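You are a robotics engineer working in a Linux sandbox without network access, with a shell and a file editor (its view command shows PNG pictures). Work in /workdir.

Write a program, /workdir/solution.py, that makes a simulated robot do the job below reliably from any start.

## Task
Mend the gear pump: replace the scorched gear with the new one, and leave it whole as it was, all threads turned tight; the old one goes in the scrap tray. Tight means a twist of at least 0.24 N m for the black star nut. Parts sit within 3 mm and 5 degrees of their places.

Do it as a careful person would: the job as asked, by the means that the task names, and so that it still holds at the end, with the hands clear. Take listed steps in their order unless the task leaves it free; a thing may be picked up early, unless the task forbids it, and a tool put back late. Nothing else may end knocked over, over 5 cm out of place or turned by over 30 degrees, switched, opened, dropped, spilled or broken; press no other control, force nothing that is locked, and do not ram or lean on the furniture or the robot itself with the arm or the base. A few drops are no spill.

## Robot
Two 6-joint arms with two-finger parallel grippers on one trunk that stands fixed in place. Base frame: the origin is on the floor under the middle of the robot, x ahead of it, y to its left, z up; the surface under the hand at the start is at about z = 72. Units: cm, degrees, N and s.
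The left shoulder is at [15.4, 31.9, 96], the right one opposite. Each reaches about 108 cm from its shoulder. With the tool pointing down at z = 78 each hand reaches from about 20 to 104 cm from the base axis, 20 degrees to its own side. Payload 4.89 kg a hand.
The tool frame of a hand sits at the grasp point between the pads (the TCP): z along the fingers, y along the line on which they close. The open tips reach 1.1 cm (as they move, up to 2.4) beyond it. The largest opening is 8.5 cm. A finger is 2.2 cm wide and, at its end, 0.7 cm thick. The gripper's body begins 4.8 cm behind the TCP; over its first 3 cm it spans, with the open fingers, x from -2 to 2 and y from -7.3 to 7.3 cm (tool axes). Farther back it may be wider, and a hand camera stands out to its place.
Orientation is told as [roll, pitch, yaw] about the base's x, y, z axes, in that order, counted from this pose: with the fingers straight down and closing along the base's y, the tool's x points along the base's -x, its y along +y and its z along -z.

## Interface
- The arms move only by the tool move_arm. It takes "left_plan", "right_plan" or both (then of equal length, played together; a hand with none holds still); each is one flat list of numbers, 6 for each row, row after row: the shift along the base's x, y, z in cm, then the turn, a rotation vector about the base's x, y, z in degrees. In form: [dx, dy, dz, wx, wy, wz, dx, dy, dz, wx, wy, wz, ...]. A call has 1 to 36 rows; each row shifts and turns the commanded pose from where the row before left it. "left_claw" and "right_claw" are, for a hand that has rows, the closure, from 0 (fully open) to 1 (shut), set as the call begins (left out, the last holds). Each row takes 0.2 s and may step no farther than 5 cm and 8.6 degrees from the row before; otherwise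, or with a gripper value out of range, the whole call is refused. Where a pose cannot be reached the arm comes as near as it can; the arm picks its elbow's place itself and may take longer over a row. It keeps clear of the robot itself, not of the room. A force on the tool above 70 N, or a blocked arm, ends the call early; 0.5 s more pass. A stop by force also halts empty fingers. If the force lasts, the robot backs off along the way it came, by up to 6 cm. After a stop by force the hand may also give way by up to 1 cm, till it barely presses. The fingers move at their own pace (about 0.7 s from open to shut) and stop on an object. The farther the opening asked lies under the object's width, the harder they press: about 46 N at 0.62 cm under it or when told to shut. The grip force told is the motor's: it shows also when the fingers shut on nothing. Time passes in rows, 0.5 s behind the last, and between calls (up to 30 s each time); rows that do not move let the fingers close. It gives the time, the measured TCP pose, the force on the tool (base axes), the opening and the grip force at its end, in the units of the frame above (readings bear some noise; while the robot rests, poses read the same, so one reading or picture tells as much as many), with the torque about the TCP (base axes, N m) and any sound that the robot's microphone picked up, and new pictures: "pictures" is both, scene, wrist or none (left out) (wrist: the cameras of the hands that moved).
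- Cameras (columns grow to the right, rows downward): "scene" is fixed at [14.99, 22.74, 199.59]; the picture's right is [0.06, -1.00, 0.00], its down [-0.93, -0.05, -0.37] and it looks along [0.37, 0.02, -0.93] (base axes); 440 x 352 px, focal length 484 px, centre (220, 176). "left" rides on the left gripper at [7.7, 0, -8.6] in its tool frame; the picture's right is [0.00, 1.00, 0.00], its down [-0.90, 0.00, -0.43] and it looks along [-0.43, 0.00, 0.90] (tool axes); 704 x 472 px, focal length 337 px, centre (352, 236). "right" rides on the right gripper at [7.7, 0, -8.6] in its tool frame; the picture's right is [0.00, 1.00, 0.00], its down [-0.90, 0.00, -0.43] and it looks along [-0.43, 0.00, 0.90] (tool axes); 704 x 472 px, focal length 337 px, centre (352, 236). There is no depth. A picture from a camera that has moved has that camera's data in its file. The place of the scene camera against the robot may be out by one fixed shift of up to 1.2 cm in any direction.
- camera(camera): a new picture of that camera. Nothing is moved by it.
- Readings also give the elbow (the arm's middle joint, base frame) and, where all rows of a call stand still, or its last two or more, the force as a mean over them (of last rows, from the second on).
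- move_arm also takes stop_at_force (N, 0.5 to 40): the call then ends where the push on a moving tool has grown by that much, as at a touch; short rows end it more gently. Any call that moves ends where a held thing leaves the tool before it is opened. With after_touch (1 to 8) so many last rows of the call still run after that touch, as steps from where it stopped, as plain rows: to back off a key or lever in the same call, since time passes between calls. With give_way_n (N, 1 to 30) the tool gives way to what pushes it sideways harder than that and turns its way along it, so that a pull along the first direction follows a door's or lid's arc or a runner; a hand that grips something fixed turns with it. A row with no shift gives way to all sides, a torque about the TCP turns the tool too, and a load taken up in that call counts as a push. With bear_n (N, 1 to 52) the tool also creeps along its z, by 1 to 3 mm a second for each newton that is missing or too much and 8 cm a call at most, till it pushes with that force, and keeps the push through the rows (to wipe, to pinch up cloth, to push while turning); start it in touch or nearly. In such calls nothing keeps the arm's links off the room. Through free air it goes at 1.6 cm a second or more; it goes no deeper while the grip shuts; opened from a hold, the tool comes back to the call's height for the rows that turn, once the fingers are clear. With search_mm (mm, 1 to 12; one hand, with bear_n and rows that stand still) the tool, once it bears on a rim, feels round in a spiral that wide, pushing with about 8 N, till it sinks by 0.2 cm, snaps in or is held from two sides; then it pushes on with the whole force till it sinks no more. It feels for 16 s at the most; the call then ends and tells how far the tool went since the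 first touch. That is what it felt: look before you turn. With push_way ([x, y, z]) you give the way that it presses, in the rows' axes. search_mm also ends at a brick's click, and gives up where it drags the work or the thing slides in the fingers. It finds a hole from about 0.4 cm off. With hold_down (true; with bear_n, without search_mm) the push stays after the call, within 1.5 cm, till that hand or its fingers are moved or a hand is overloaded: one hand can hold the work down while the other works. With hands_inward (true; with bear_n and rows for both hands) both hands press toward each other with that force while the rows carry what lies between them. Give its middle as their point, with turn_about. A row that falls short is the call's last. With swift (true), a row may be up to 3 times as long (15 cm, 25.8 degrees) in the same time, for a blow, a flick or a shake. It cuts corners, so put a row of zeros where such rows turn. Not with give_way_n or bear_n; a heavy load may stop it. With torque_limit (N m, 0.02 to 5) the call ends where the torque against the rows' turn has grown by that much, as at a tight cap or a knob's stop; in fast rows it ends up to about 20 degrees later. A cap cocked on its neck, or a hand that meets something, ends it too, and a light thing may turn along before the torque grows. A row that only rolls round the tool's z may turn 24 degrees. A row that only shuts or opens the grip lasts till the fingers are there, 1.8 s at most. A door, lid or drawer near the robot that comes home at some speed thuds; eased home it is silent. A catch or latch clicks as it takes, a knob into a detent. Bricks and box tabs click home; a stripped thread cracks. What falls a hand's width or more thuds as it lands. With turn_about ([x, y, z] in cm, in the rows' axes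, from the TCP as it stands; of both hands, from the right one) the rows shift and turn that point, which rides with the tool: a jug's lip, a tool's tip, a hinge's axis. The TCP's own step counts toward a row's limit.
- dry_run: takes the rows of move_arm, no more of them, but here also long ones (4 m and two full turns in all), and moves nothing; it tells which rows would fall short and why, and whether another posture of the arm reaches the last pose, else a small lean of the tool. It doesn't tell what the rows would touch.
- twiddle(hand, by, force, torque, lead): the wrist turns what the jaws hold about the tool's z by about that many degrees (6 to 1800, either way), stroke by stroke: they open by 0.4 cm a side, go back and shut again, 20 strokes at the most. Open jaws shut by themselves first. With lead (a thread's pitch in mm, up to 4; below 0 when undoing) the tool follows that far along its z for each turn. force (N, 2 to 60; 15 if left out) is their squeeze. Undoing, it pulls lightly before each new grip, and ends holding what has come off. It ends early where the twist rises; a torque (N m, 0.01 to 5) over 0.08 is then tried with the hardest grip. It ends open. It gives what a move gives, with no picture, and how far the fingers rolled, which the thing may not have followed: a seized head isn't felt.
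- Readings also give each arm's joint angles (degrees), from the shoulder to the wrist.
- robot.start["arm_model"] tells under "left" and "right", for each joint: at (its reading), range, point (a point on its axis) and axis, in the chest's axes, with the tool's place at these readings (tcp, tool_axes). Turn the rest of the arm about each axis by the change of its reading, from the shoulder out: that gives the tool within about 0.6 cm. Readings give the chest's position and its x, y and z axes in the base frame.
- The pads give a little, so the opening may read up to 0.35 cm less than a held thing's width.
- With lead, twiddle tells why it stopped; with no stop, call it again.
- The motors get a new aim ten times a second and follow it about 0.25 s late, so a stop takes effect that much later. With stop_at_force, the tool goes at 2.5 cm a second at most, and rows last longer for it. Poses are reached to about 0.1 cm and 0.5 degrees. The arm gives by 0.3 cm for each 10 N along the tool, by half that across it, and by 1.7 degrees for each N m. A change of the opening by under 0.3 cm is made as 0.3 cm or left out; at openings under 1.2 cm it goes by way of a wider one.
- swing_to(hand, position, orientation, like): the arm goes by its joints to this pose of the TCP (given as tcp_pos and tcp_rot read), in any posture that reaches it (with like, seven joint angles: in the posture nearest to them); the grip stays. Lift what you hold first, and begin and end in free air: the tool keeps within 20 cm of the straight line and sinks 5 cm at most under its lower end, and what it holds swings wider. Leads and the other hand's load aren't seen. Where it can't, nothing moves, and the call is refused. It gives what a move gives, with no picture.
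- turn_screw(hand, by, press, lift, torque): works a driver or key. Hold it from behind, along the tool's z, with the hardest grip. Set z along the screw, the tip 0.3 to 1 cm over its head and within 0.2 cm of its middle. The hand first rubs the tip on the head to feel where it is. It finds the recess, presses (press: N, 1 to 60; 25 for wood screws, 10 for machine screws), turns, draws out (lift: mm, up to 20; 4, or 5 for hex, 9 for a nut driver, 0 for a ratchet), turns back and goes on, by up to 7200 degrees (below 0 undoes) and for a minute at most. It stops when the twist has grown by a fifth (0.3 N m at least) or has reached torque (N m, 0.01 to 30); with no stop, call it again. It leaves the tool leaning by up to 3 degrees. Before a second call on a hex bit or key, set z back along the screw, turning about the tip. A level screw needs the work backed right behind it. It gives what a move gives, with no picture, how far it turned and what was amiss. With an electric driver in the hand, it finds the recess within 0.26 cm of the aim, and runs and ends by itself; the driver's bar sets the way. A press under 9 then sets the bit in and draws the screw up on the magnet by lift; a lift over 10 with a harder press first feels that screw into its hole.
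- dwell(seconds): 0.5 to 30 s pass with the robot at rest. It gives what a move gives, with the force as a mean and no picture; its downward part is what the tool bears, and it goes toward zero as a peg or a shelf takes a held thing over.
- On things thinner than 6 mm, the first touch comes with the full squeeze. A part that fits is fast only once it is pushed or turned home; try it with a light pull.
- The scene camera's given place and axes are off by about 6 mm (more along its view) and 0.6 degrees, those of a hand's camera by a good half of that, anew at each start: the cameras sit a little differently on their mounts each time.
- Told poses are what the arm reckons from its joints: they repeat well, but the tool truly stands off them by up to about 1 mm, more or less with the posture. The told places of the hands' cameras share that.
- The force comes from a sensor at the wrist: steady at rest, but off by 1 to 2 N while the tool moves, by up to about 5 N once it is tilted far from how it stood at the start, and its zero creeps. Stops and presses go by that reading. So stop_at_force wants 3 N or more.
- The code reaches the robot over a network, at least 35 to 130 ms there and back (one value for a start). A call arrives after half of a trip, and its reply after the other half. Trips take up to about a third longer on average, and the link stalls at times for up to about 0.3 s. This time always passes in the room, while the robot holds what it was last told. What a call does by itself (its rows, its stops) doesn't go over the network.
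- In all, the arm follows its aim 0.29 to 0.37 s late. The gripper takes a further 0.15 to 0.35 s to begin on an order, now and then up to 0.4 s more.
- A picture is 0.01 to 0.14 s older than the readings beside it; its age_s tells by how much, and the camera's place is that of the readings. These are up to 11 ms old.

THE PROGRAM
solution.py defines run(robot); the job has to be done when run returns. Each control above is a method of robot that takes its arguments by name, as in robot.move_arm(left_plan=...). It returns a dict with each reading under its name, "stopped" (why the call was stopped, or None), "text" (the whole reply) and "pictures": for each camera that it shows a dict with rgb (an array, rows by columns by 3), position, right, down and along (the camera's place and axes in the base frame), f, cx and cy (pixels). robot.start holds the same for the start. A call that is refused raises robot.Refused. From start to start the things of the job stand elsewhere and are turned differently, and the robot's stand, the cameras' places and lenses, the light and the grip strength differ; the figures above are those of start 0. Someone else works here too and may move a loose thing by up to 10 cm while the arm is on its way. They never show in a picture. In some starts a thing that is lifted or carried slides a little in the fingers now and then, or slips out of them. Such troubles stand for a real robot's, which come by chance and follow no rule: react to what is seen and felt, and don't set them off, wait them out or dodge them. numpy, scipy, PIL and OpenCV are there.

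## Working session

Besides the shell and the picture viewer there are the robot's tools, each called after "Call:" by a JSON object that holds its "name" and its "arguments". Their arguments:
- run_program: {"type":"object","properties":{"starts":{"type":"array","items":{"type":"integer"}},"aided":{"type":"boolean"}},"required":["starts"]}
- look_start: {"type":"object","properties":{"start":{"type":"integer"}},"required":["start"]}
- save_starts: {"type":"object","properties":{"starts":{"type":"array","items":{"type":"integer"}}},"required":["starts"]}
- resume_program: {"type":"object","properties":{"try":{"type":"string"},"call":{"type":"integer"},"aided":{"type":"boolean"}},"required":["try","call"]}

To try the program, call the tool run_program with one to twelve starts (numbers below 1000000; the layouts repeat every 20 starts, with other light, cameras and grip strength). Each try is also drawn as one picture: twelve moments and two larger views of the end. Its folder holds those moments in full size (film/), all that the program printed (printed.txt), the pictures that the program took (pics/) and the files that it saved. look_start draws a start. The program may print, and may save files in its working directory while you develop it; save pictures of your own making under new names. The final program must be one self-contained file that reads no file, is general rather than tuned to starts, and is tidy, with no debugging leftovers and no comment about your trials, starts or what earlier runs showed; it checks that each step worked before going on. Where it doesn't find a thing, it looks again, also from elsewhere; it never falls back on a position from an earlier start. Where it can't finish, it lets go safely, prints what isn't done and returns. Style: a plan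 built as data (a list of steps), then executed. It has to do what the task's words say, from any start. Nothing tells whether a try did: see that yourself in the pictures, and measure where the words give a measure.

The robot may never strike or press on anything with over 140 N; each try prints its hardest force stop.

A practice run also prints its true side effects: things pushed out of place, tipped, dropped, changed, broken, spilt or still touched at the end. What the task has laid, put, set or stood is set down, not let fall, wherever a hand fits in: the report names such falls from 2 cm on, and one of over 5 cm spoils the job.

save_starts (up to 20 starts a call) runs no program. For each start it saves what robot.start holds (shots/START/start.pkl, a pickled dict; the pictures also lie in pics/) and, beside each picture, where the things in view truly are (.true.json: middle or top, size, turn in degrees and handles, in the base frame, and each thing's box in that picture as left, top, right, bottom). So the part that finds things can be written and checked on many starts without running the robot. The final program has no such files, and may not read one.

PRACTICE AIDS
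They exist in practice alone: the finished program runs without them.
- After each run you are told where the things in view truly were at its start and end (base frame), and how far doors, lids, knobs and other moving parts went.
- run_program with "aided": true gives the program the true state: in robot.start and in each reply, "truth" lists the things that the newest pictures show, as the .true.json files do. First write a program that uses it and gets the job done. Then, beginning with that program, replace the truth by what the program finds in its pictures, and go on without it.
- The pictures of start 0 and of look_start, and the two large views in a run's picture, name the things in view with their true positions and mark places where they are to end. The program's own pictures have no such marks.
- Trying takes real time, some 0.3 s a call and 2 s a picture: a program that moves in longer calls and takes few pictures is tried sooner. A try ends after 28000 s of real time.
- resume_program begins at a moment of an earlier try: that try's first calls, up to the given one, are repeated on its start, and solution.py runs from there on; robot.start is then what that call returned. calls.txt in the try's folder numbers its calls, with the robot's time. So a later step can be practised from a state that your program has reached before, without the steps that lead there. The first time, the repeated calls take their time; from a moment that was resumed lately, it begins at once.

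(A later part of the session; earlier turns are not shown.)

```bash
cd /workdir && ls && ls runs | tail -30 && wc -l src/*.py dev/*.py
```

```text
dev
log.txt
pics
runs
shots
solution.py
src
start0
view
003_start0
004_start0
005_start0
006_start0
007_start0
008_start0
009_start0
010_start0
011_start0
012_start0
013_start1
013_start16
013_start2
013_start3
013_start4
013_start8
014_start4
015_start27
016_start27
017_start27
018_start21
018_start27
019_start20
019_start22
019_start23
019_start24
019_start25
019_start26
019_start27
019_start28
     7 src/p0_head.py
   107 src/p1_shapes.py
    31 src/p1b_parts.py
   278 src/p2_vision.py
   120 src/p3_arm.py
   509 src/p4_job.py
   147 dev/a1.py
     6 dev/build.py
    15 dev/e1.py
    13 dev/e10.py
     9 dev/e2.py
    26 dev/e3.py
    32 dev/e4.py
    16 dev/e5.py
    26 dev/e6.py
    27 dev/e7.py
    18 dev/e8.py
    11 dev/e9.py
    57 dev/lib.py
    15 dev/mont.py
   147 dev/old_solution.py
    13 dev/slides.py
    17 dev/t1.py
    21 dev/t10.py
    21 dev/t11.py
    14 dev/t12.py
     5 dev/t13.py
    10 dev/t14.py
     7 dev/t2.py
    60 dev/t3.py
    18 dev/t4.py
    21 dev/t5.py
    14 dev/t6.py
    12 dev/t7.py
     7 dev/t8.py
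    15 dev/t9.py
    66 dev/tail.py
    12 dev/tr.py
    50 dev/vt.py
  2000 total
```

```bash
cd /workdir && cat src/p0_head.py src/p1_shapes.py src/p1b_parts.py
```

```text
"""Mend the gear pump: open it, swap the scorched gear for the new one, and close it tight again.

The left arm does the work, guided by its hand camera. Every thing is found by fitting its edges to the
pictures. Units are cm, degrees, N and N m. PLAN, at the end of the file, lists the steps.
"""
from dataclasses import dataclass

import cv2
import numpy as np
from scipy.spatial.transform import Rotation

# ---------------------------------------------------------------- poses


def pose(place, turn=(0, 0, 0)):
    """The 4 x 4 matrix of a place (cm) and a turn (roll, pitch, yaw in degrees)."""
    matrix = np.eye(4)
    matrix[:3, :3] = Rotation.from_euler("xyz", turn, degrees=True).as_matrix()
    matrix[:3, 3] = place
    return matrix


def upright(x, y, z, yaw=0.0):
    return pose((x, y, z), (0, 0, yaw))


def moved(matrix, points):
    return np.asarray(points, float) @ matrix[:3, :3].T + matrix[:3, 3]


def turn_of(matrix):
    return Rotation.from_matrix(matrix[:3, :3]).as_euler("xyz", degrees=True)


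def tilt_of(matrix):
    return np.degrees(np.arccos(np.clip(matrix[2, 2], -1, 1)))


def wrap(angle, period=360.0):
    return (angle + period / 2) % period - period / 2


# ---------------------------------------------------------------- what the parts look like


def box(half_x, half_y, radius, x=0.0, y=0.0):
    """The outline of a rectangle with round corners."""
    arcs = []
    for quarter, (sx, sy) in enumerate([(1, 1), (-1, 1), (-1, -1), (1, -1)]):
        a = (quarter + np.linspace(0, 1, 13)) * np.pi / 2
        arcs.append(np.c_[x + sx * (half_x - radius) + radius * np.cos(a),
                          y + sy * (half_y - radius) + radius * np.sin(a)])
    return np.vstack(arcs)


def ring(radius, x=0.0, y=0.0):
    return box(radius, radius, radius, x, y)


def toothed(count, profile):
    """The outline of a wheel from half a tooth, given as (degrees from its tip, radius)."""
    tooth = [(-a, r) for a, r in profile[:0:-1]] + list(profile)
    a, r = np.array([(a + 360 * k / count, r) for k in range(count) for a, r in tooth]).T
    return np.c_[r * np.cos(np.radians(a)), r * np.sin(np.radians(a))]


class Shape:
    """The edges of a thing, as points with directions, and the solids that may hide them.

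    An outline is (closed line, height); a hem is the outline at the lower end of a wall, which shows from
    outside only; a solid is (x, y, half x, half y, corner radius, bottom, top).
    The origin lies in the middle of the foot. The thing looks the same after a turn by its period.
    """

    def __init__(self, outlines, solids, period, step=0.15, hems=()):
        points, along, hem = [], [], []
        for k, (line, z) in enumerate([*outlines, *hems]):
            line = np.vstack([line, line[:1]])
            run = np.r_[0, np.cumsum(np.linalg.norm(np.diff(line, axis=0), axis=1))]
            s = np.linspace(0, run[-1], max(16, int(run[-1] / step)), endpoint=False)
            here, ahead, behind = (np.c_[np.interp(u % run[-1], run, line[:, 0]),
                                         np.interp(u % run[-1], run, line[:, 1]), np.full(len(s), z)]
                                   for u in (s, s + 0.04, s - 0.04))
            points.append(here)
            along.append((ahead - behind) / np.linalg.norm(ahead - behind, axis=1)[:, None])
            hem.append(np.full(len(s), k >= len(outlines)))
        self.points, self.along, self.hem = np.vstack(points), np.vstack(along), np.concatenate(hem)
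        self.solids, self.period = solids, period

    def shown(self, where, eye):
        """Which points the thing itself leaves in sight, when it stands at a pose."""
        eye = moved(np.linalg.inv(where), eye)
        ray = eye - self.points
        facing = np.cross(ray, self.along)[:, 2] > 0.1 * np.linalg.norm(ray, axis=1)
        return (facing | ~self.hem) & ~hidden(self.points, eye, self.solids)


def hidden(points, eye, solids):
    """Which points a solid hides from the eye, all in the solids' frame."""
    covered = np.zeros(len(points), bool)
    ray = eye - points
    rise = np.where(np.abs(ray[:, 2]) < 1e-6, 1e-6, ray[:, 2])
    for x, y, half_x, half_y, radius, bottom, top in solids:
        for z in np.linspace(bottom, top, 2 + int((top - bottom) / 0.3)):
            t = (z - points[:, 2]) / rise
            q = np.abs(points[:, :2] + t[:, None] * ray[:, :2] - (x, y)) - (half_x - radius, half_y - radius)
            depth = radius - np.linalg.norm(np.maximum(q, 0), axis=1) - np.minimum(q.max(axis=1), 0)
            covered |= (depth > 0.02) & (t * np.abs(rise) > 0.08) & (t < 1)
    return covered


def post(x, radius, bottom, top):
    return (x, 0, radius, radius, radius, bottom, top)

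STUD_X, SHAFT_X = 4.7, 1.625
GEAR_Z, PLATE_Z, COVER_Z, NUT_Z, STUD_Z = 3.8, 6.2, 7.0, 9.2, 10.4  # heights on the pump
SIDES = (-1, 1)

STAR = toothed(7, [(a, 1.535 + 0.133 * np.cos(np.radians(7 * a))) for a in np.linspace(0, 180 / 7, 7)])
COG = toothed(10, [(0, 1.865), (2.2, 1.865), (7.05, 1.65), (9.7, 1.43), (11.4, 1.205), (18, 1.205)])
POCKET = np.array([(SHAFT_X + 2.0 * np.cos(a), 2.0 * np.sin(a)) for a in np.radians(np.linspace(-144, 144, 60))])
BASE_LINES = [(box(7.7, 4.75, 0.15), 0.8), (box(4.81, 0.61, 0.02, 0, -3.8), 0.8),
              *[(ring(0.635, a * 6.6, b * 3.7), 0.85) for a in SIDES for b in SIDES]]
BODY = [(0, 0, 4.3, 2.2, 0.1, 0.8, 2.4), (0, 0, 5.8, 2.6, 0.6, 2.4, PLATE_Z), (0, 0, 1.3, 4.2, 0.2, 3.4, 5.8)]
STUDS = [post(side * STUD_X, 0.5, PLATE_Z, STUD_Z) for side in SIDES]
SHAFTS = [post(side * SHAFT_X, 0.65, PLATE_Z, 8.8) for side in SIDES]
LIDS = [(0, 0, 6.0, 2.9, 0.6, PLATE_Z, COVER_Z), (0, 0, 5.8, 2.6, 0.6, COVER_Z, NUT_Z)]

WHOLE_PUMP = Shape(
    [*BASE_LINES, (box(5.79, 2.585, 0.6), NUT_Z), *[(ring(0.95, side * SHAFT_X), 9.6) for side in SIDES],
     *[(ring(0.44, side * STUD_X), 11.3) for side in SIDES]],
    [*BODY, *LIDS, *[post(side * STUD_X, 1.7, 10.0, 11.25) for side in SIDES]], 360)
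OPEN_PUMP = Shape([*BASE_LINES, (box(5.8, 2.6, 0.6), PLATE_Z), (np.vstack([POCKET, -POCKET]), PLATE_Z)],
                  [*BODY, *STUDS, *SHAFTS], 360)
NUT = Shape([(STAR, 2.1), (ring(0.43), 2.1)], [post(0, 1.35, 0.9, 2.05)], 360 / 7, 0.08, hems=[(STAR, 0.88)])
COVER = Shape([(box(5.79, 2.585, 0.6), 2.2), *[(ring(0.95, side * SHAFT_X), 2.6) for side in SIDES],
               *[(ring(0.51, side * STUD_X), 2.2) for side in SIDES]],
              [(0, 0, 5.8, 2.6, 0.6, 0, 2.2), *[post(side * SHAFT_X, 1.0, 2.2, 2.5) for side in SIDES]], 180)
PLATE = Shape([(box(5.99, 2.875, 0.6), 0.8), *[(ring(0.7, side * SHAFT_X), 0.8) for side in SIDES],
               *[(ring(0.51, side * STUD_X), 0.8) for side in SIDES]], [(0, 0, 6.0, 2.9, 0.6, 0, 0.8)], 180)
GEAR = Shape([(COG, 2.4), (ring(0.52), 5.0), (ring(0.52), 5.0)],
             [post(0, 1.18, 0.8, 2.35), post(0, 0.62, 2.4, 4.9)], 36, 0.08, hems=[(COG, 0.8)])
HOLDER = Shape([(box(3.5, 3.5, 0.5), 1.8)], [(0, 0, 3.5, 3.5, 0.5, 0, 1.8), post(0, 1.9, 1.8, 3.4), post(0, 0.6, 3.4, 6)], 90)
TRAY = Shape([(box(6.44, 4.94, 0.8), 3.0), (box(6.15, 4.65, 0.55), 3.0)], [], 180, 0.25)
```

```bash
cd /workdir && cat src/p2_vision.py src/p3_arm.py
```

```text
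# ---------------------------------------------------------------- seeing


def finger_solids(gap):
    """The fingers and their links, in the hand's frame and with a margin."""
    tip = -finger_reach(gap)
    return [solid for side in SIDES for solid in (
        (0, side * (gap / 2 + 0.42), 1.2, 0.45, 0.05, tip - 0.1, tip + 4.0),
        (0, side * (gap / 2 + 1.0), 1.25, 1.0, 0.05, tip + 1.8, tip + 4.0),
        (0, side * (gap / 4 + 4.0), 2.1, 3.7 - gap / 4, 0.05, tip + 4.0, 8.0))]


def finger_reach(gap):
    """How far the finger tips stand beyond the TCP."""
    return float(np.interp(gap, [2.0, 3.3, 4.5, 5.8, 7.1, 8.5], [2.43, 2.33, 2.19, 1.94, 1.61, 1.1]))


class View:
    """A picture of the hand camera. The mount is that camera's error of place (cm) and turn (degrees)."""

    def __init__(self, picture, mount, hand, gap):
        self.rgb = np.asarray(picture["rgb"], np.float32)
        self.smooth = cv2.GaussianBlur(self.rgb, (0, 0), 0.7)
        self.focal = picture["f"]
        self.centre = np.array([picture["cx"], picture["cy"]]) - 0.5
        self.told = np.eye(4)
        self.told[:3] = np.column_stack([picture[key] for key in ("right", "down", "along", "position")])
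        self.hand = hand
        self.screens = [(finger_solids(gap), hand)]  # solids that hide things, with their pose
        self.set_mount(mount)

    def set_mount(self, mount):
        self.camera = self.told @ pose(mount[:3], mount[3:])
        self.inverse = np.linalg.inv(self.camera)

    def project(self, points):
        q = moved(self.inverse, points)
        return self.centre + self.focal * q[..., :2] / np.maximum(q[..., 2:], 0.1)

    def on_plane(self, pixels, z):
        """Where the rays of these pixels meet the height z."""
        pixels = np.atleast_2d(pixels)
        rays = np.c_[(pixels - self.centre) / self.focal, np.ones(len(pixels))] @ self.camera[:3, :3].T
        eye = self.camera[:3, 3]
        return eye + rays * ((z - eye[2]) / np.minimum(rays[:, 2], -1e-3))[:, None]

    def sees(self, points):
        """Which points lie in the picture and behind none of the screens."""
        pixels = self.project(points)
        seen = (pixels > 4).all(axis=1) & (pixels < np.array(self.rgb.shape[1::-1]) - 5).all(axis=1)
        for solids, frame in self.screens:
            back = np.linalg.inv(frame)
            seen &= ~hidden(moved(back, points), moved(back, self.camera[:3, 3]), solids)
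        return seen

    def colours(self, pixels):
        pixels = np.asarray(pixels, np.float32)
        flat = pixels.reshape(len(pixels), -1, 2)
        picked = cv2.remap(self.smooth, flat[..., 0], flat[..., 1], cv2.INTER_LINEAR, borderMode=cv2.BORDER_REPLICATE)
        return picked.reshape(*pixels.shape[:-1], 3)

    def edges(self, shape, where, reach):
        """For the visible points of a shape: index, normal, nearest edge within reach (px) and its weight."""
        points = moved(where, shape.points)
        index = np.flatnonzero(self.sees(points) & shape.shown(where, self.camera[:3, 3]))
        if len(index) == 0:
            return index, np.zeros((0, 2)), np.zeros((0, 2)), np.zeros(0)
        pixels = self.project(points[index])
        along = self.project(points[index] + 0.02 * shape.along[index] @ where[:3, :3].T) - pixels
        along /= np.linalg.norm(along, axis=1)[:, None] + 1e-9
        normal = np.c_[along[:, 1], -along[:, 0]]
        steps = np.arange(-reach - 1.5, reach + 1.51, 0.5)
        patch = self.colours(pixels[:, None, None] + steps[None, :, None, None] * normal[:, None, None]
                             + np.array([-1.5, 0, 1.5])[None, None, :, None] * along[:, None, None])
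        profile = patch.mean(axis=2)
        slope = np.linalg.norm(profile[:, 2:] - profile[:, :-2], axis=2)
        before, at, after = slope[:, :-2], slope[:, 1:-1], slope[:, 2:]
        contrast = at / (profile[:, 2:-2].mean(axis=2) + 40)
        across = np.linalg.norm(np.diff(patch[:, 2:-2], axis=2), axis=3).mean(axis=2) / 1.5
        strength = np.where((at >= before) & (at > after), contrast ** 2 / (contrast ** 2 + 0.07 ** 2), 0)
        strength /= 1 + (across / (0.5 * at + 1e-6)) ** 4
        offsets = steps[2:-2]
        best = (np.arange(len(index)), np.argmax(strength * np.exp(-0.5 * (offsets / reach) ** 2), axis=1))
        bend = np.minimum(before[best] - 2 * at[best] + after[best], -1e-6)
        shift = offsets[best[1]] + np.clip(0.25 * (before[best] - after[best]) / bend, -0.25, 0.25)
        return index, normal, pixels + shift[:, None] * normal, strength[best]

    def agreement(self, shape, where):
        """How well the picture bears out a shape at a pose: 0 to 1, and the share of it that is in sight."""
        index, normal, found, weight = self.edges(shape, where, 2.0)
        if len(index) < 12:
            return 0.0, 0.0
        miss = ((self.project(moved(where, shape.points[index])) - found) * normal).sum(axis=1)
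        return float(np.mean(weight * np.exp(-0.5 * (miss / 0.9) ** 2))), len(index) / np.count_nonzero(~shape.hem)


def refine(layout, guess, spread, reaches=(5, 3, 2, 1.5)):
    """Fit parameters to edges. layout(parameters) lists (view, shape, pose)."""
    guess, spread = np.array(guess, float), np.array(spread, float)
    x = guess.copy()
    for reach in reaches:
        matches = [view.edges(shape, where, reach) for view, shape, where in layout(x)]
        weight = np.concatenate([match[3] for match in matches])

        def misses(parameters):
            return np.concatenate([
                ((view.project(moved(where, shape.points[index])) - found) * normal).sum(axis=1)
                for (view, shape, where), (index, normal, found, _) in zip(layout(parameters), matches)])

        miss = misses(x)
        slopes = np.column_stack([(misses(x + nudge) - miss) / 1e-3 for nudge in np.eye(len(x)) * 1e-3])
        change = np.zeros(len(x))
        for _ in range(6):
            trust = weight / (1 + ((miss + slopes @ change) / (0.35 * reach)) ** 2) ** 2
            change = -np.linalg.solve((slopes.T * trust) @ slopes + np.diag(spread ** -2),
                                      (slopes.T * trust) @ miss + (x - guess) / spread ** 2)
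        x += change
    return x


def search(view, shape, near, radius, yaws, cell=0.1, keep=3):
    """The best few poses of an upright shape within a radius of the pose near, turned by the yaws from it."""
    shown = shape.shown(near, view.camera[:3, 3])
    size = int(np.linalg.norm(shape.points[:, :2], axis=1).max() / cell) + 2
    half = size + int(radius / cell)
    gx, gy = np.meshgrid(*[np.arange(-half, half + 1) * cell] * 2)
    distance = np.linalg.norm(view.camera[:3, 3] - near[:3, 3])
    blurred = cv2.GaussianBlur(view.rgb, (0, 0), max(0.6, 0.5 * cell * view.focal / distance))
    scores = 0
    for z in np.unique(shape.points[shown, 2]):
        plane = moved(near, np.dstack([gx, gy, np.full_like(gx, z)]))
        pixels = view.project(plane).astype(np.float32)
        flat = cv2.remap(blurred, pixels[..., 0], pixels[..., 1], cv2.INTER_LINEAR, borderMode=cv2.BORDER_REPLICATE)
        slope = (cv2.Sobel(flat, -1, 1, 0) + 1j * cv2.Sobel(flat, -1, 0, 1)) / (flat.mean(axis=2, keepdims=True) + 40)
        field = (slope ** 2).sum(axis=2)
        field /= np.abs(field) + 0.5
        coarse = plane[::4, ::4]
        free = view.sees(coarse.reshape(-1, 3)).reshape(coarse.shape[:2]).astype(np.float32)
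        field *= cv2.resize(free, field.shape)
        field = cv2.GaussianBlur(np.dstack([field.real, field.imag]).astype(np.float32), (0, 0), 0.7)
        level = shown & (shape.points[:, 2] == z)
        maps = []
        for yaw in yaws:
            turn = np.exp(1j * np.radians(yaw))
            spots = (shape.points[level, 0] + 1j * shape.points[level, 1]) * turn / cell
            normals = -((shape.along[level, 0] + 1j * shape.along[level, 1]) * turn) ** 2
            stamp = np.zeros((2 * size + 1, 2 * size + 1, 2), np.float32)
            np.add.at(stamp, (np.rint(spots.imag).astype(int) + size, np.rint(spots.real).astype(int) + size),
                      np.c_[normals.real, normals.imag])
            maps.append(cv2.matchTemplate(field, stamp, cv2.TM_CCORR))
        scores = scores + np.array(maps)
    best, poses = scores.max(axis=0), []
    for _ in range(keep):
        row, column = np.unravel_index(np.argmax(best), best.shape)
        yaw = yaws[np.argmax(scores[:, row, column])]
        poses.append(near @ upright((column - half + size) * cell, (row - half + size) * cell, 0, yaw))
        cv2.circle(best, (int(column), int(row)), 4, -1e9, -1)
    return poses


def locate(view, shape, near, radius, turn=180.0, cell=0.1):
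    """Find an upright shape within a radius (cm) and a turn (degrees) of a pose: its pose and the agreement."""
    turn = min(turn, shape.period / 2)
    size = np.linalg.norm(shape.points[:, :2], axis=1).max()
    yaws = np.linspace(-turn, turn, 2 * int(np.ceil(np.radians(turn) * size / (2 * cell))) + 1)
    best = (near, 0.0)
    for start in search(view, shape, near, radius, yaws, cell):
        x = refine(lambda x: [(view, shape, start @ upright(x[0], x[1], 0, x[2]))],
                   (0, 0, 0), (cell, cell, 3), (3, 2, 1.5))
        found = start @ upright(x[0], x[1], 0, x[2])
        score, share = view.agreement(shape, found)
        score *= min(1.0, share / 0.4)
        if score > best[1]:
            best = (found, score)
    return best


def locate_in_hand(view, shape, expected):
    """The pose of the held thing in the hand's frame, and the agreement. It may have slid or tipped between the pads."""
    pads, flat = upright(0, 0, -1.7), shape.period == 180
    spins = 0.3 if flat else 5.0

    def shifted(start, x):
        return pads @ pose(x[:3], (x[3], x[4], 0)) @ np.linalg.inv(pads) @ start @ upright(0, 0, 0, x[5])

    def settle(start, *spreads):
        for spread in spreads:
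            start = shifted(start, refine(lambda x, start=start: [(view, shape, view.hand @ shifted(start, x))],
                                          np.zeros(6), spread, (4, 3, 2, 1.5)))
        return start, view.agreement(shape, view.hand @ start)[0]

    if shape is NUT:
        expected = np.linalg.inv(view.hand) @ locate(view, shape, view.hand @ expected, 0.15, cell=0.06)[0]
    best = still = settle(expected, (0.1, 0.05, 0.1, 0.2, 2, spins) if flat else (0.1, 0.05, 0.005, 0.03, 0.1, spins))
    for slide, tip in [(0, 0), (-0.4, 0), (0, 6), (0, -6), (-0.4, 6), (-0.4, -6), (0, 14), (0, -14), (0.4, 0),
                       (-0.8, 0), (-0.4, 14), (-0.4, -14), (0, 24), (0, -24)]:
        if best[1] > 0.72:
            break
        near = view.hand @ shifted(expected, (0, 0, slide, 0, tip, 0))
        found, _ = locate(view, shape, near, 1.2, 1 if flat else 180, cell=0.06)
        fit = settle(np.linalg.inv(view.hand) @ found, (0.2, 0.05, 0.2, 0.3, 3, spins), (0.1, 0.03, 0.1, 0.2, 2, spins))
        if fit[1] > max(best[1], still[1] + 0.07):
            best = fit
    return best


def balanced(view):
    """The picture without its colour cast; most of it shows grey things."""
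    pixels = view.smooth[::4, ::4].reshape(-1, 3) + 1
    return view.smooth / np.median(pixels / pixels.mean(axis=1, keepdims=True), axis=0)


def patches(view, colour, z):
    """The middles of the largest patches of a colour (hue, its leeway, least saturation), at the height z."""
    hue, saturation, value = cv2.split(cv2.cvtColor(balanced(view).astype(np.float32) / 255, cv2.COLOR_RGB2HSV))
    mask = (np.abs(wrap(hue - colour[0])) < colour[1]) & (saturation > colour[2]) & (value > 0.1)
    mask = cv2.morphologyEx(mask.astype(np.uint8), cv2.MORPH_OPEN, np.ones((4, 4), np.uint8))
    _, _, stats, middles = cv2.connectedComponentsWithStats(mask)
    largest = 1 + np.argsort(-stats[1:, cv2.CC_STAT_AREA])[:8]
    return view.on_plane(middles[largest[stats[largest, cv2.CC_STAT_AREA] > 120]], z)


def redness(view, gear):
    """How brown the face of an upright gear is, from about 0 for bare steel."""
    around, back = np.radians(np.arange(0, 360, 36)), np.linalg.inv(gear)
    points = moved(gear, [(r * np.cos(a), r * np.sin(a), 2.4) for a in around for r in (1.0, 1.25, 1.5)])
    points = points[view.sees(points) & ~hidden(moved(back, points), moved(back, view.camera[:3, 3]), GEAR.solids)]
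    if len(points) == 0:
        return 0.0
    columns, rows = np.rint(view.project(points)).astype(int).T
    red, _, blue = balanced(view)[rows, columns].T
    return float(np.median((red - blue) / (red + blue + 10)))


class Bench:
    """A map of where the bench top is bare, and of the free air in front of it."""

    CELL, HALF = 0.25, 160

    def __init__(self, middle, views):
        self.corner = middle[:2] - self.CELL * self.HALF
        gx, gy = np.meshgrid(*[np.arange(2 * self.HALF + 1) * self.CELL] * 2, indexing="ij")
        plane = np.dstack([gx + self.corner[0], gy + self.corner[1], np.full_like(gx, middle[2])])
        close = np.linalg.norm(plane - middle, axis=2) < 22
        bare = np.zeros(gx.shape, bool)
        for view in views:
            seen = view.sees(plane.reshape(-1, 3)).reshape(gx.shape)
            if (seen & close).sum() < 1000:
                continue
            flat = cv2.GaussianBlur(view.colours(view.project(plane)), (0, 0), 1.0) + 15
            bright = flat.mean(axis=2)
            tint = flat / bright[..., None]
            steep = np.hypot(*np.gradient(bright)) / bright
            level = bright / np.median(bright[seen & close])
            odd = np.linalg.norm(tint - np.median(tint[seen & close], axis=0), axis=2)
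            plain = (seen & (steep < 0.035) & (odd < 0.08) & (level > 0.5) & (level < 1.7)).astype(np.uint8)
            count, labels = cv2.connectedComponents(cv2.morphologyEx(plain, cv2.MORPH_OPEN, np.ones((9, 9), np.uint8)))
            if count > 1:
                bare |= labels == 1 + np.argmax(np.bincount(labels[close], minlength=count)[1:])
        self.bare = cv2.morphologyEx(bare.astype(np.uint8), cv2.MORPH_CLOSE, np.ones((4, 4), np.uint8)) > 0
        self.open = self.bare | ((np.cumsum(self.bare, axis=0) == 0) & self.bare.any(axis=0))

    def cells(self, points):
        return tuple(np.clip(np.rint((points[:, :2] - self.corner) / self.CELL).astype(int), 0, 2 * self.HALF).T)


def patch(half_x, half_y, x=0.0, y=0.0, z=0.0):
    """Points that fill a level rectangle."""
    return np.array([(x + dx, y + dy, z) for dx in np.linspace(-half_x, half_x, 2 + int(2 * half_x))
                     for dy in np.linspace(-half_y, half_y, 2 + int(2 * half_y))])


def hand_underside(gap):
    """Points on the undersides of the fingers, the gripper's body and the camera, in the hand's frame."""
    return np.vstack([patch(2.5, 3.0, -7.7, 0, 5.5), *[patch(half_x, half_y, x, y, bottom)
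                      for x, y, half_x, half_y, _, bottom, _ in finger_solids(gap)]])


# ---------------------------------------------------------------- moving


class Trouble(Exception):
    """A step did not work out; it may be tried again."""


class Arm:
    """One arm. It keeps track of the commanded pose, from which the robot counts its rows."""

    WIDEST = 8.5
    ROLL_RANGE = 160.0

    def __init__(self, robot, side):
        self.robot, self.side, self.reply = robot, side, robot.start
        self.place = self.turn = None
        self.adopt()

    def read(self, key):
        return np.array(self.reply[f"{self.side}_{key}"], float)

    @property
    def hand(self):
        """The measured pose of the TCP, with z pointing up while the fingers point down."""
        return pose(self.read("tcp_pos"), self.read("tcp_rot"))

    @property
    def gap(self):
        return float(self.read("finger_gap"))

    @property
    def yaw_range(self):
        """The yaws between which the wrist can roll while the fingers point down."""
        shoulder = self.read("joint angles")[0]
        return -self.ROLL_RANGE - shoulder, self.ROLL_RANGE - shoulder

    def adopt(self):
        """Count from the measured pose from now on."""
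        self.place, self.turn = self.read("tcp_pos"), self.read("tcp_rot")
        joints = self.read("joint angles")
        wound = joints[6] - joints[0]
        self.turn[2] = wound + wrap(self.turn[2] - wound)

    def play(self, rows, gap=None, **options):
        """Play rows; returns why they were stopped, or None."""
        if gap is not None:
            options[f"{self.side}_claw"] = float(1 - gap / self.WIDEST)
        for first in range(0, len(rows), 36):
            options[f"{self.side}_plan"] = [float(value) for value in np.ravel(rows[first:first + 36])]
            self.reply = self.robot.move_arm(**options)
            if self.reply["stopped"]:
                self.adopt()
                break
        return self.reply["stopped"]

    def rows_to(self, place, turn, step, angle):
        """Straight rows to a pose. The last one is short, which makes the arm land exactly."""
        shift, swing = place - self.place, turn - self.turn
        count = int(max(1, np.ceil(np.linalg.norm(shift) / step), np.ceil(np.linalg.norm(swing) / angle)))
        shares = list(np.linspace(0, 1, count + 1))
        long = max(np.linalg.norm(shift) / 0.3, np.linalg.norm(swing) / 1.5) / count
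        if long > 1.6:
            shares.insert(-1, 1 - 1 / (count * long))
        turns = Rotation.from_euler("xyz", [self.turn + share * swing for share in shares], degrees=True)
        return np.c_[np.outer(np.diff(shares), shift), (turns[1:] * turns[:-1].inv()).as_rotvec(degrees=True)]

    def move(self, place=None, turn=None, step=4.0, angle=7.5, **options):
        """Move to a pose; returns why the move was stopped, or None."""
        place = self.place if place is None else np.array(place, float)
        turn = self.turn if turn is None else np.array(turn, float)
        rows = self.rows_to(place, turn, step, angle)
        self.place, self.turn = place, turn
        return self.play(rows, **options)

    def go(self, place=None, turn=None, **options):
        """Move through free air, and check the arrival."""
        stopped = self.move(place, turn, **options)
        if stopped:
            raise Trouble(f"a move was stopped ({stopped})")
        if np.linalg.norm(self.read("tcp_pos") - self.place) > 1.5:
            self.adopt()
            raise Trouble("a pose is out of reach")

    def rise(self, height, **options):
        self.go(self.place + (0, 0, height), **options)

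    def land(self, place, turn):
        """Come to a pose by a short slanting step, which the arm follows best, and correct what is left."""
        for _ in range(3):
            self.go(np.add(place, (0.22, 0.22, 0.1)), turn, step=2.0)
            self.go(place, turn)
            off, skew = self.read("tcp_pos") - place, wrap(self.read("tcp_rot") - turn)
            if np.abs(off[:2]).max() < 0.045 and np.abs(skew).max() < 0.45:
                break
            self.place = self.place + off * (0.7, 0.7, 0)
            self.turn = self.turn + np.where(np.abs(skew) < 0.45, 0, 0.7 * skew)

    def lower(self, z, force, step=0.2):
        """Go straight down to a height; returns whether something was touched on the way."""
        place, turn = self.place, self.turn
        touched = bool(self.move((*place[:2], z), step=step, stop_at_force=force))
        self.place, self.turn = np.array([*place[:2], self.place[2]]), turn
        return touched

    def roll(self, yaw, lead=0.0, angle=20.0, **options):
        """Roll the upright hand to a yaw while following a thread; returns why it was stopped, or None."""
        by = yaw - self.turn[2]
        count = int(max(1, np.ceil(abs(by) / angle)))
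        self.place, self.turn = self.place + (0, 0, lead * by / 360), self.turn + (0, 0, by)
        return self.play([(0, 0, lead * by / 360 / count, 0, 0, by / count)] * count, **options)

    def set_gap(self, gap):
        self.play([np.zeros(6)], gap)

    def reaches(self, place, yaw):
        shift = np.subtract(place, self.place)
        rows = [shift[0], shift[1], 0, 0, 0, wrap(yaw - self.turn[2]), 0, 0, shift[2], 0, 0, 0]
        return "short" not in self.robot.dry_run(**{f"{self.side}_plan": [float(value) for value in rows]})["text"]
```

```bash
cd /workdir && sed -n 1,270p src/p4_job.py
```

```text
# ---------------------------------------------------------------- the job

BENCH_Z = 72.0  # about; the pictures of the pump give the exact height
GOOD = 0.55  # agreement from which a thing counts as seen
BLUE, RED, WOOD = (215, 22, 0.28), (0, 14, 0.4), (30, 16, 0.16)
CLEAR_Z = 12.3  # height above the bench at which a load passes over everything on the pump
PITCH = 0.125  # of the studs' thread
SEATED_TWIST, TIGHT_TWIST, PROOF_TWIST = 0.25, 0.5, 0.34
REST = (40, -42, 112)  # of the right hand
LOOKOUTS = [(38, 22, 112), (38, 2, 112), (38, 42, 112), (52, 22, 112), (30, 12, 108)]
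CALIBRATION_VIEWS = [((0, 0, 20), (0, 0, 0)), ((0, 3, 16), (0, 25, 0)), ((0, -2, 16), (0, -15, 0)),
                     ((0, 0, 16), (0, 0, 90)), ((0, 0, 16), (0, 0, -90))]
PROBES = [(0, 0), (0, 0), *[(r * np.cos(a), r * np.sin(a)) for r, count in ((0.11, 6), (0.22, 10))
                            for a in np.linspace(0, 2 * np.pi, count, endpoint=False)]]


@dataclass
class Part:
    """A thing that is handled."""
    name: str
    shape: Shape
    size: tuple  # half its length, half its width, its height
    width: float  # between the pads
    opening: float  # of the jaws around it
    grasp: float  # height of the TCP above its foot
    seat: np.ndarray = None  # its pose on the pump
    entry: float = 0.0  # height above the seat at which it first meets the pump
    place: np.ndarray = None  # its pose when last seen
    spot: np.ndarray = None  # the pose that is kept free for it on the bench

    @property
    def flat(self):
        return self.shape.period == 180


class Job:
    def __init__(self, robot):
        self.robot = robot
        self.arm = Arm(robot, "left")
        self.mount = np.zeros(6)
        self.bench_z = BENCH_Z
        self.pump = self.tray = self.holder = self.bench = None
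        self.held = self.grip = None  # the part in the hand and its pose there
        self.aloft = False  # whether the hand alone bears that part
        self.parts = {part.name: part for part in (
            Part("first nut", NUT, (1.7, 1.7, 2.1), 3.25, 4.6, 3.2, upright(-STUD_X, 0, NUT_Z), 1.3),
            Part("second nut", NUT, (1.7, 1.7, 2.1), 3.25, 4.6, 3.2, upright(STUD_X, 0, NUT_Z), 1.3),
            Part("cover", COVER, (5.8, 2.6, 2.6), 5.2, 7.4, 2.6, upright(0, 0, COVER_Z), STUD_Z - COVER_Z),
            Part("wear plate", PLATE, (6.0, 2.9, 0.8), 5.8, 7.4, 2.15, upright(0, 0, PLATE_Z), STUD_Z - PLATE_Z),
            Part("scorched gear", GEAR, (1.9, 1.9, 5.0), 1.2, 3.5, 5.2),
            Part("new gear", GEAR, (1.9, 1.9, 5.0), 1.2, 3.5, 5.2, entry=PLATE_Z - GEAR_Z))}

    # ---- looking

    def look(self):
        picture = self.robot.camera(camera="left")["pictures"]["left"]
        view = View(picture, self.mount, self.arm.hand, self.arm.gap)
        if self.bench is not None:
            view.screens.append((BODY, self.pump))
        return view

    def spot_by_colour(self, view, shape, colour, z, radius, near, within):
        """The best match of a shape standing on the bench, among the patches of its colour at a height."""
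        fits = [locate(view, shape, upright(x, y, self.bench_z), radius, cell=0.2)
                for x, y, _ in patches(view, colour, self.bench_z + z) if np.hypot(x - near[0], y - near[1]) < within]
        return max(fits, key=lambda fit: fit[1], default=(None, 0.0))

    def clear_right_arm(self):
        right = Arm(self.robot, "right")
        right.go((*right.place[:2], max(right.place[2], REST[2] - 6)))
        right.go(REST, (0, 0, 0))

    def find_pump(self):
        for place in LOOKOUTS:
            self.arm.go(place, (0, 10, 0), gap=Arm.WIDEST)
            self.pump, score = self.spot_by_colour(self.look(), WHOLE_PUMP, BLUE, 0.8, 7, (0, 0), 110)
            if score > 0.5:
                return
        raise Trouble("the pump is not to be seen")

    def measure_pump(self):
        """See the pump from several sides, and fit its pose together with the camera's mount."""
        views = []
        for shift, turn in CALIBRATION_VIEWS:
            self.arm.go(moved(self.pump, shift), turn)
            views.append(self.look())
            if len(views) == 1:
                self.pump, _ = locate(views[0], WHOLE_PUMP, self.pump, 2.5, 10)

        def layout(x):
            for view in views:
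                view.set_mount(x[:6])
            return [(view, WHOLE_PUMP, upright(*x[6:])) for view in views]

        x = refine(layout, [0] * 6 + [*self.pump[:3, 3], turn_of(self.pump)[2]],
                   [0.3] * 3 + [0.35] * 3 + [1, 1, 1, 3], (16, 12, 8, 6, 4, 3, 2, 1.5, 1.5))
        if min(view.agreement(shape, where)[0] for view, shape, where in layout(x)) < GOOD:
            raise Trouble("the views of the pump do not agree")
        self.mount, self.pump, self.bench_z = x[:6], upright(*x[6:]), x[8]
        for part in self.parts.values():
            if part.seat is not None:
                part.place = self.pump @ part.seat

    def survey(self):
        """Map the bare bench around the pump, and find the tray and the holder."""
        views, tray, holder = [], (None, GOOD), (None, 0.8)
        middle = self.pump[:3, 3]
        for shift, pitch in [((-4, 14, 34), 15), ((-4, -14, 34), 15), ((2, 0, 36), 25)]:
            self.travel(self.pump[:3, 3] + shift, (0, pitch, 0), gap=Arm.WIDEST)
            views.append(self.look())
            tray = max(tray, self.spot_by_colour(views[-1], TRAY, RED, 2.0, 4, middle, 40), key=lambda fit: fit[1])
            holder = max(holder, self.spot_by_colour(views[-1], HOLDER, WOOD, 1.8, 3, middle, 40), key=lambda fit: fit[1])
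        self.bench = Bench(self.pump[:3, 3], views)
        if tray[0] is None or holder[0] is None:
            raise Trouble("the tray or the gear's holder is not to be seen")
        self.tray, self.holder = tray[0], holder[0]
        if self.parts["new gear"].place is None:
            self.parts["new gear"].place = self.holder @ upright(0, 0, 1.0)

    def inspect_gears(self):
        """Tell which gear in the open pump is the scorched one."""
        for turn in [(0, 0, -90), (0, 0, 0), (0, 15, 0)]:
            self.travel(moved(self.pump, (0, 0, 16)), turn)
            view = self.look()
            seats = [upright(side * SHAFT_X, 0, GEAR_Z) for side in SIDES]
            fits = [locate(view, GEAR, self.pump @ seat, 0.3) for seat in seats]
            brown = [redness(view, where) for where, _ in fits]
            if min(score for _, score in fits) > GOOD - 0.1 and abs(brown[0] - brown[1]) > 0.06:
                scorched = int(np.argmax(brown))
                self.parts["scorched gear"].place = fits[scorched][0]
                self.parts["new gear"].seat = seats[scorched]
                return
        raise Trouble("the scorched gear cannot be told from the other")

    def inspect_pocket(self):
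        """See that the pocket is empty, and how the new gear has to be turned to mesh with the other."""
        gear = self.parts["new gear"]
        x = gear.seat[0, 3]
        for turn in [(0, 0, -90), (0, 0, 0), (0, 15, 0)]:
            self.travel(moved(self.pump, (0, 0, 16)), turn)
            view = self.look()
            other, score = locate(view, GEAR, self.pump @ upright(-x, 0, GEAR_Z), 0.3)
            if score > GOOD and view.agreement(OPEN_PUMP, self.pump)[0] > GOOD:
                gear.seat = upright(x, 0, GEAR_Z, GEAR.period / 2 - turn_of(np.linalg.inv(self.pump) @ other)[2])
                return
        raise Trouble("the drive gear is not to be seen")

    def find(self, part):
        """Hover over a part with open jaws and see where exactly it is."""
        for _ in range(3):
            place, turn = self.grasp_pose(part)
            self.travel(place + (0, 0, 6), turn, gap=part.opening)
            found, score = locate(self.look(), part.shape, part.place, 2.0, 15 if part.flat else 180)
            if score > GOOD:
                part.place = found
                return
            self.hunt(part)
        raise Trouble(f"the {part.name} is not to be seen")

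    def hunt(self, part):
        """Look from higher up for a part that has been moved or has fallen."""
        x, y = part.place[:2, 3]
        others = [other.place[:2, 3] for other in self.parts.values()
                  if other is not part and other.shape is part.shape and other.place is not None]
        for dx, dy in [(5, 0), (7, 8), (7, -8), (-2, 0)]:
            self.travel(np.array([x + dx, y + dy, self.bench_z + 22]), (0, 22, 0), gap=Arm.WIDEST)
            view = self.look()
            fits = [locate(view, part.shape, upright(x + a, y + b, self.bench_z), 4.5, cell=0.15)
                    for a in (-9, 0, 9) for b in (-9, 0, 9)]
            if part.shape is GEAR:
                holder, score = self.spot_by_colour(view, HOLDER, WOOD, 1.8, 3, self.pump[:3, 3], 45)
                if score > 0.8:
                    self.holder = holder
                    fits.append(locate(view, GEAR, holder @ upright(0, 0, 1.0), 0.5))
            fits = [fit for fit in fits if all(np.linalg.norm(fit[0][:2, 3] - other) > 2 for other in others)]
            found, score = max(fits, key=lambda fit: fit[1], default=(None, 0.0))
            if score > GOOD:
                part.place = found
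                return
        raise Trouble(f"the {part.name} is not to be seen")

    def find_tray(self):
        for shift, pitch in [((2, 0, 27), 5), ((2, 0, 30), 22), ((-4, -8, 30), 15)]:
            self.travel(self.tray[:3, 3] + shift, (0, pitch, 0))
            tray, score = self.spot_by_colour(self.look(), TRAY, RED, 2.0, 4, self.tray[:3, 3], 20)
            if score > GOOD - 0.05:
                self.tray = tray
                return
        raise Trouble("the scrap tray is not to be seen")

    # ---- handling

    def travel(self, place, turn, gap=None):
        """Go to a pose by way of a height at which hand and load clear everything."""
        clear = self.bench_z + CLEAR_Z + (-self.grip[2, 3] if self.held else 2.7)
        if np.linalg.norm(self.arm.place[:2] - place[:2]) > 0.5 or abs(turn[2] - self.arm.turn[2]) > 5:
            if self.arm.place[2] < clear:
                self.arm.go((*self.arm.place[:2], clear), step=2.0)
            self.arm.go((*place[:2], max(clear, place[2])), turn, step=3.0, gap=gap)
        self.arm.go(place, turn, step=2.5, gap=gap)

    def usual_yaw(self, part):
        return 0.0 if part.shape is NUT else wrap(turn_of(self.pump)[2] + 90, 180) - 90

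    def grasp_pose(self, part):
        yaw = self.usual_yaw(part)
        if part.flat:
            yaw += wrap(turn_of(part.place)[2] - yaw, 180)
        return moved(part.place, (0, 0, part.grasp)), np.array([0, 0, yaw])

    def hand_pose(self, goal, yaw):
        """Place and turn of the hand that put the held part at a goal, with the yaw nearest to the one given."""
        period = self.held.shape.period
        hand = goal @ np.linalg.inv(self.grip)
        spin = wrap(yaw - turn_of(hand)[2])
        if self.held.shape is not NUT:
            spin = period * round(spin / period)
        hand = goal @ upright(0, 0, 0, spin) @ np.linalg.inv(self.grip)
        turn = turn_of(hand)
        turn[2] = yaw + wrap(turn[2] - yaw)
        return hand[:3, 3], turn

    def pick(self, part):
        place, turn = self.grasp_pose(part)
        self.arm.go(place + (0, 0, 3), turn, step=2.0)
        if self.arm.lower(place[2], 6, step=0.3):
            raise Trouble(f"the fingers met something on their way to the {part.name}")
        found, score = locate(self.look(), part.shape, part.place, 0.6, 4 if part.flat else 8)
        if score < GOOD or np.linalg.norm(found[:2, 3] - place[:2]) > 0.3:
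            raise Trouble(f"the {part.name} is not between the fingers")
        x, _, z = moved(np.linalg.inv(self.arm.hand), found[:3, 3])
        self.held, self.grip = part, upright(x, 0, z, 0 if part.flat else turn_of(found)[2] - turn[2])
        self.arm.set_gap(0)
        self.check_held()

    def check_held(self):
        if abs(self.arm.gap - self.held.width) > 0.4:
            raise Trouble(f"the {self.held.name} is not in the hand")

    def check_grip(self):
        """See how the part sits in the hand now."""
        self.check_held()
        grip, score = locate_in_hand(self.look(), self.held.shape, self.grip)
        if score < GOOD - 0.1:
            raise Trouble(f"the {self.held.name} is not to be seen in the hand")
        self.grip = grip

    def lift(self):
        """Draw the held part straight off what it sits on."""
        off = self.bench_z + STUD_Z + 0.3 - (self.arm.hand @ self.grip)[2, 3]
        if off > 0 and self.arm.move(self.arm.place + (0, 0, min(off, 4.6)), step=0.5, stop_at_force=20):
            raise Trouble(f"the {self.held.name} does not come away")
        self.aloft = True
        self.check_held()

    def release(self):
        part = self.held
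        part.place = self.arm.hand @ self.grip
        self.held, self.aloft = None, False
        self.arm.set_gap(part.opening)
        self.arm.rise(6, step=1.5)

    def recover(self):
        """Get into a state from which a step can begin again."""
        self.arm.play([np.zeros(6)] * 4)
        if self.held and not (self.aloft and abs(self.arm.gap - self.held.width) < 0.4):
            self.arm.set_gap(self.held.opening)
            if self.aloft:
                self.held.place = upright(*(self.arm.hand @ self.grip)[:3, 3], turn_of(self.arm.hand @ self.grip)[2])
            self.held, self.aloft = None, False
```

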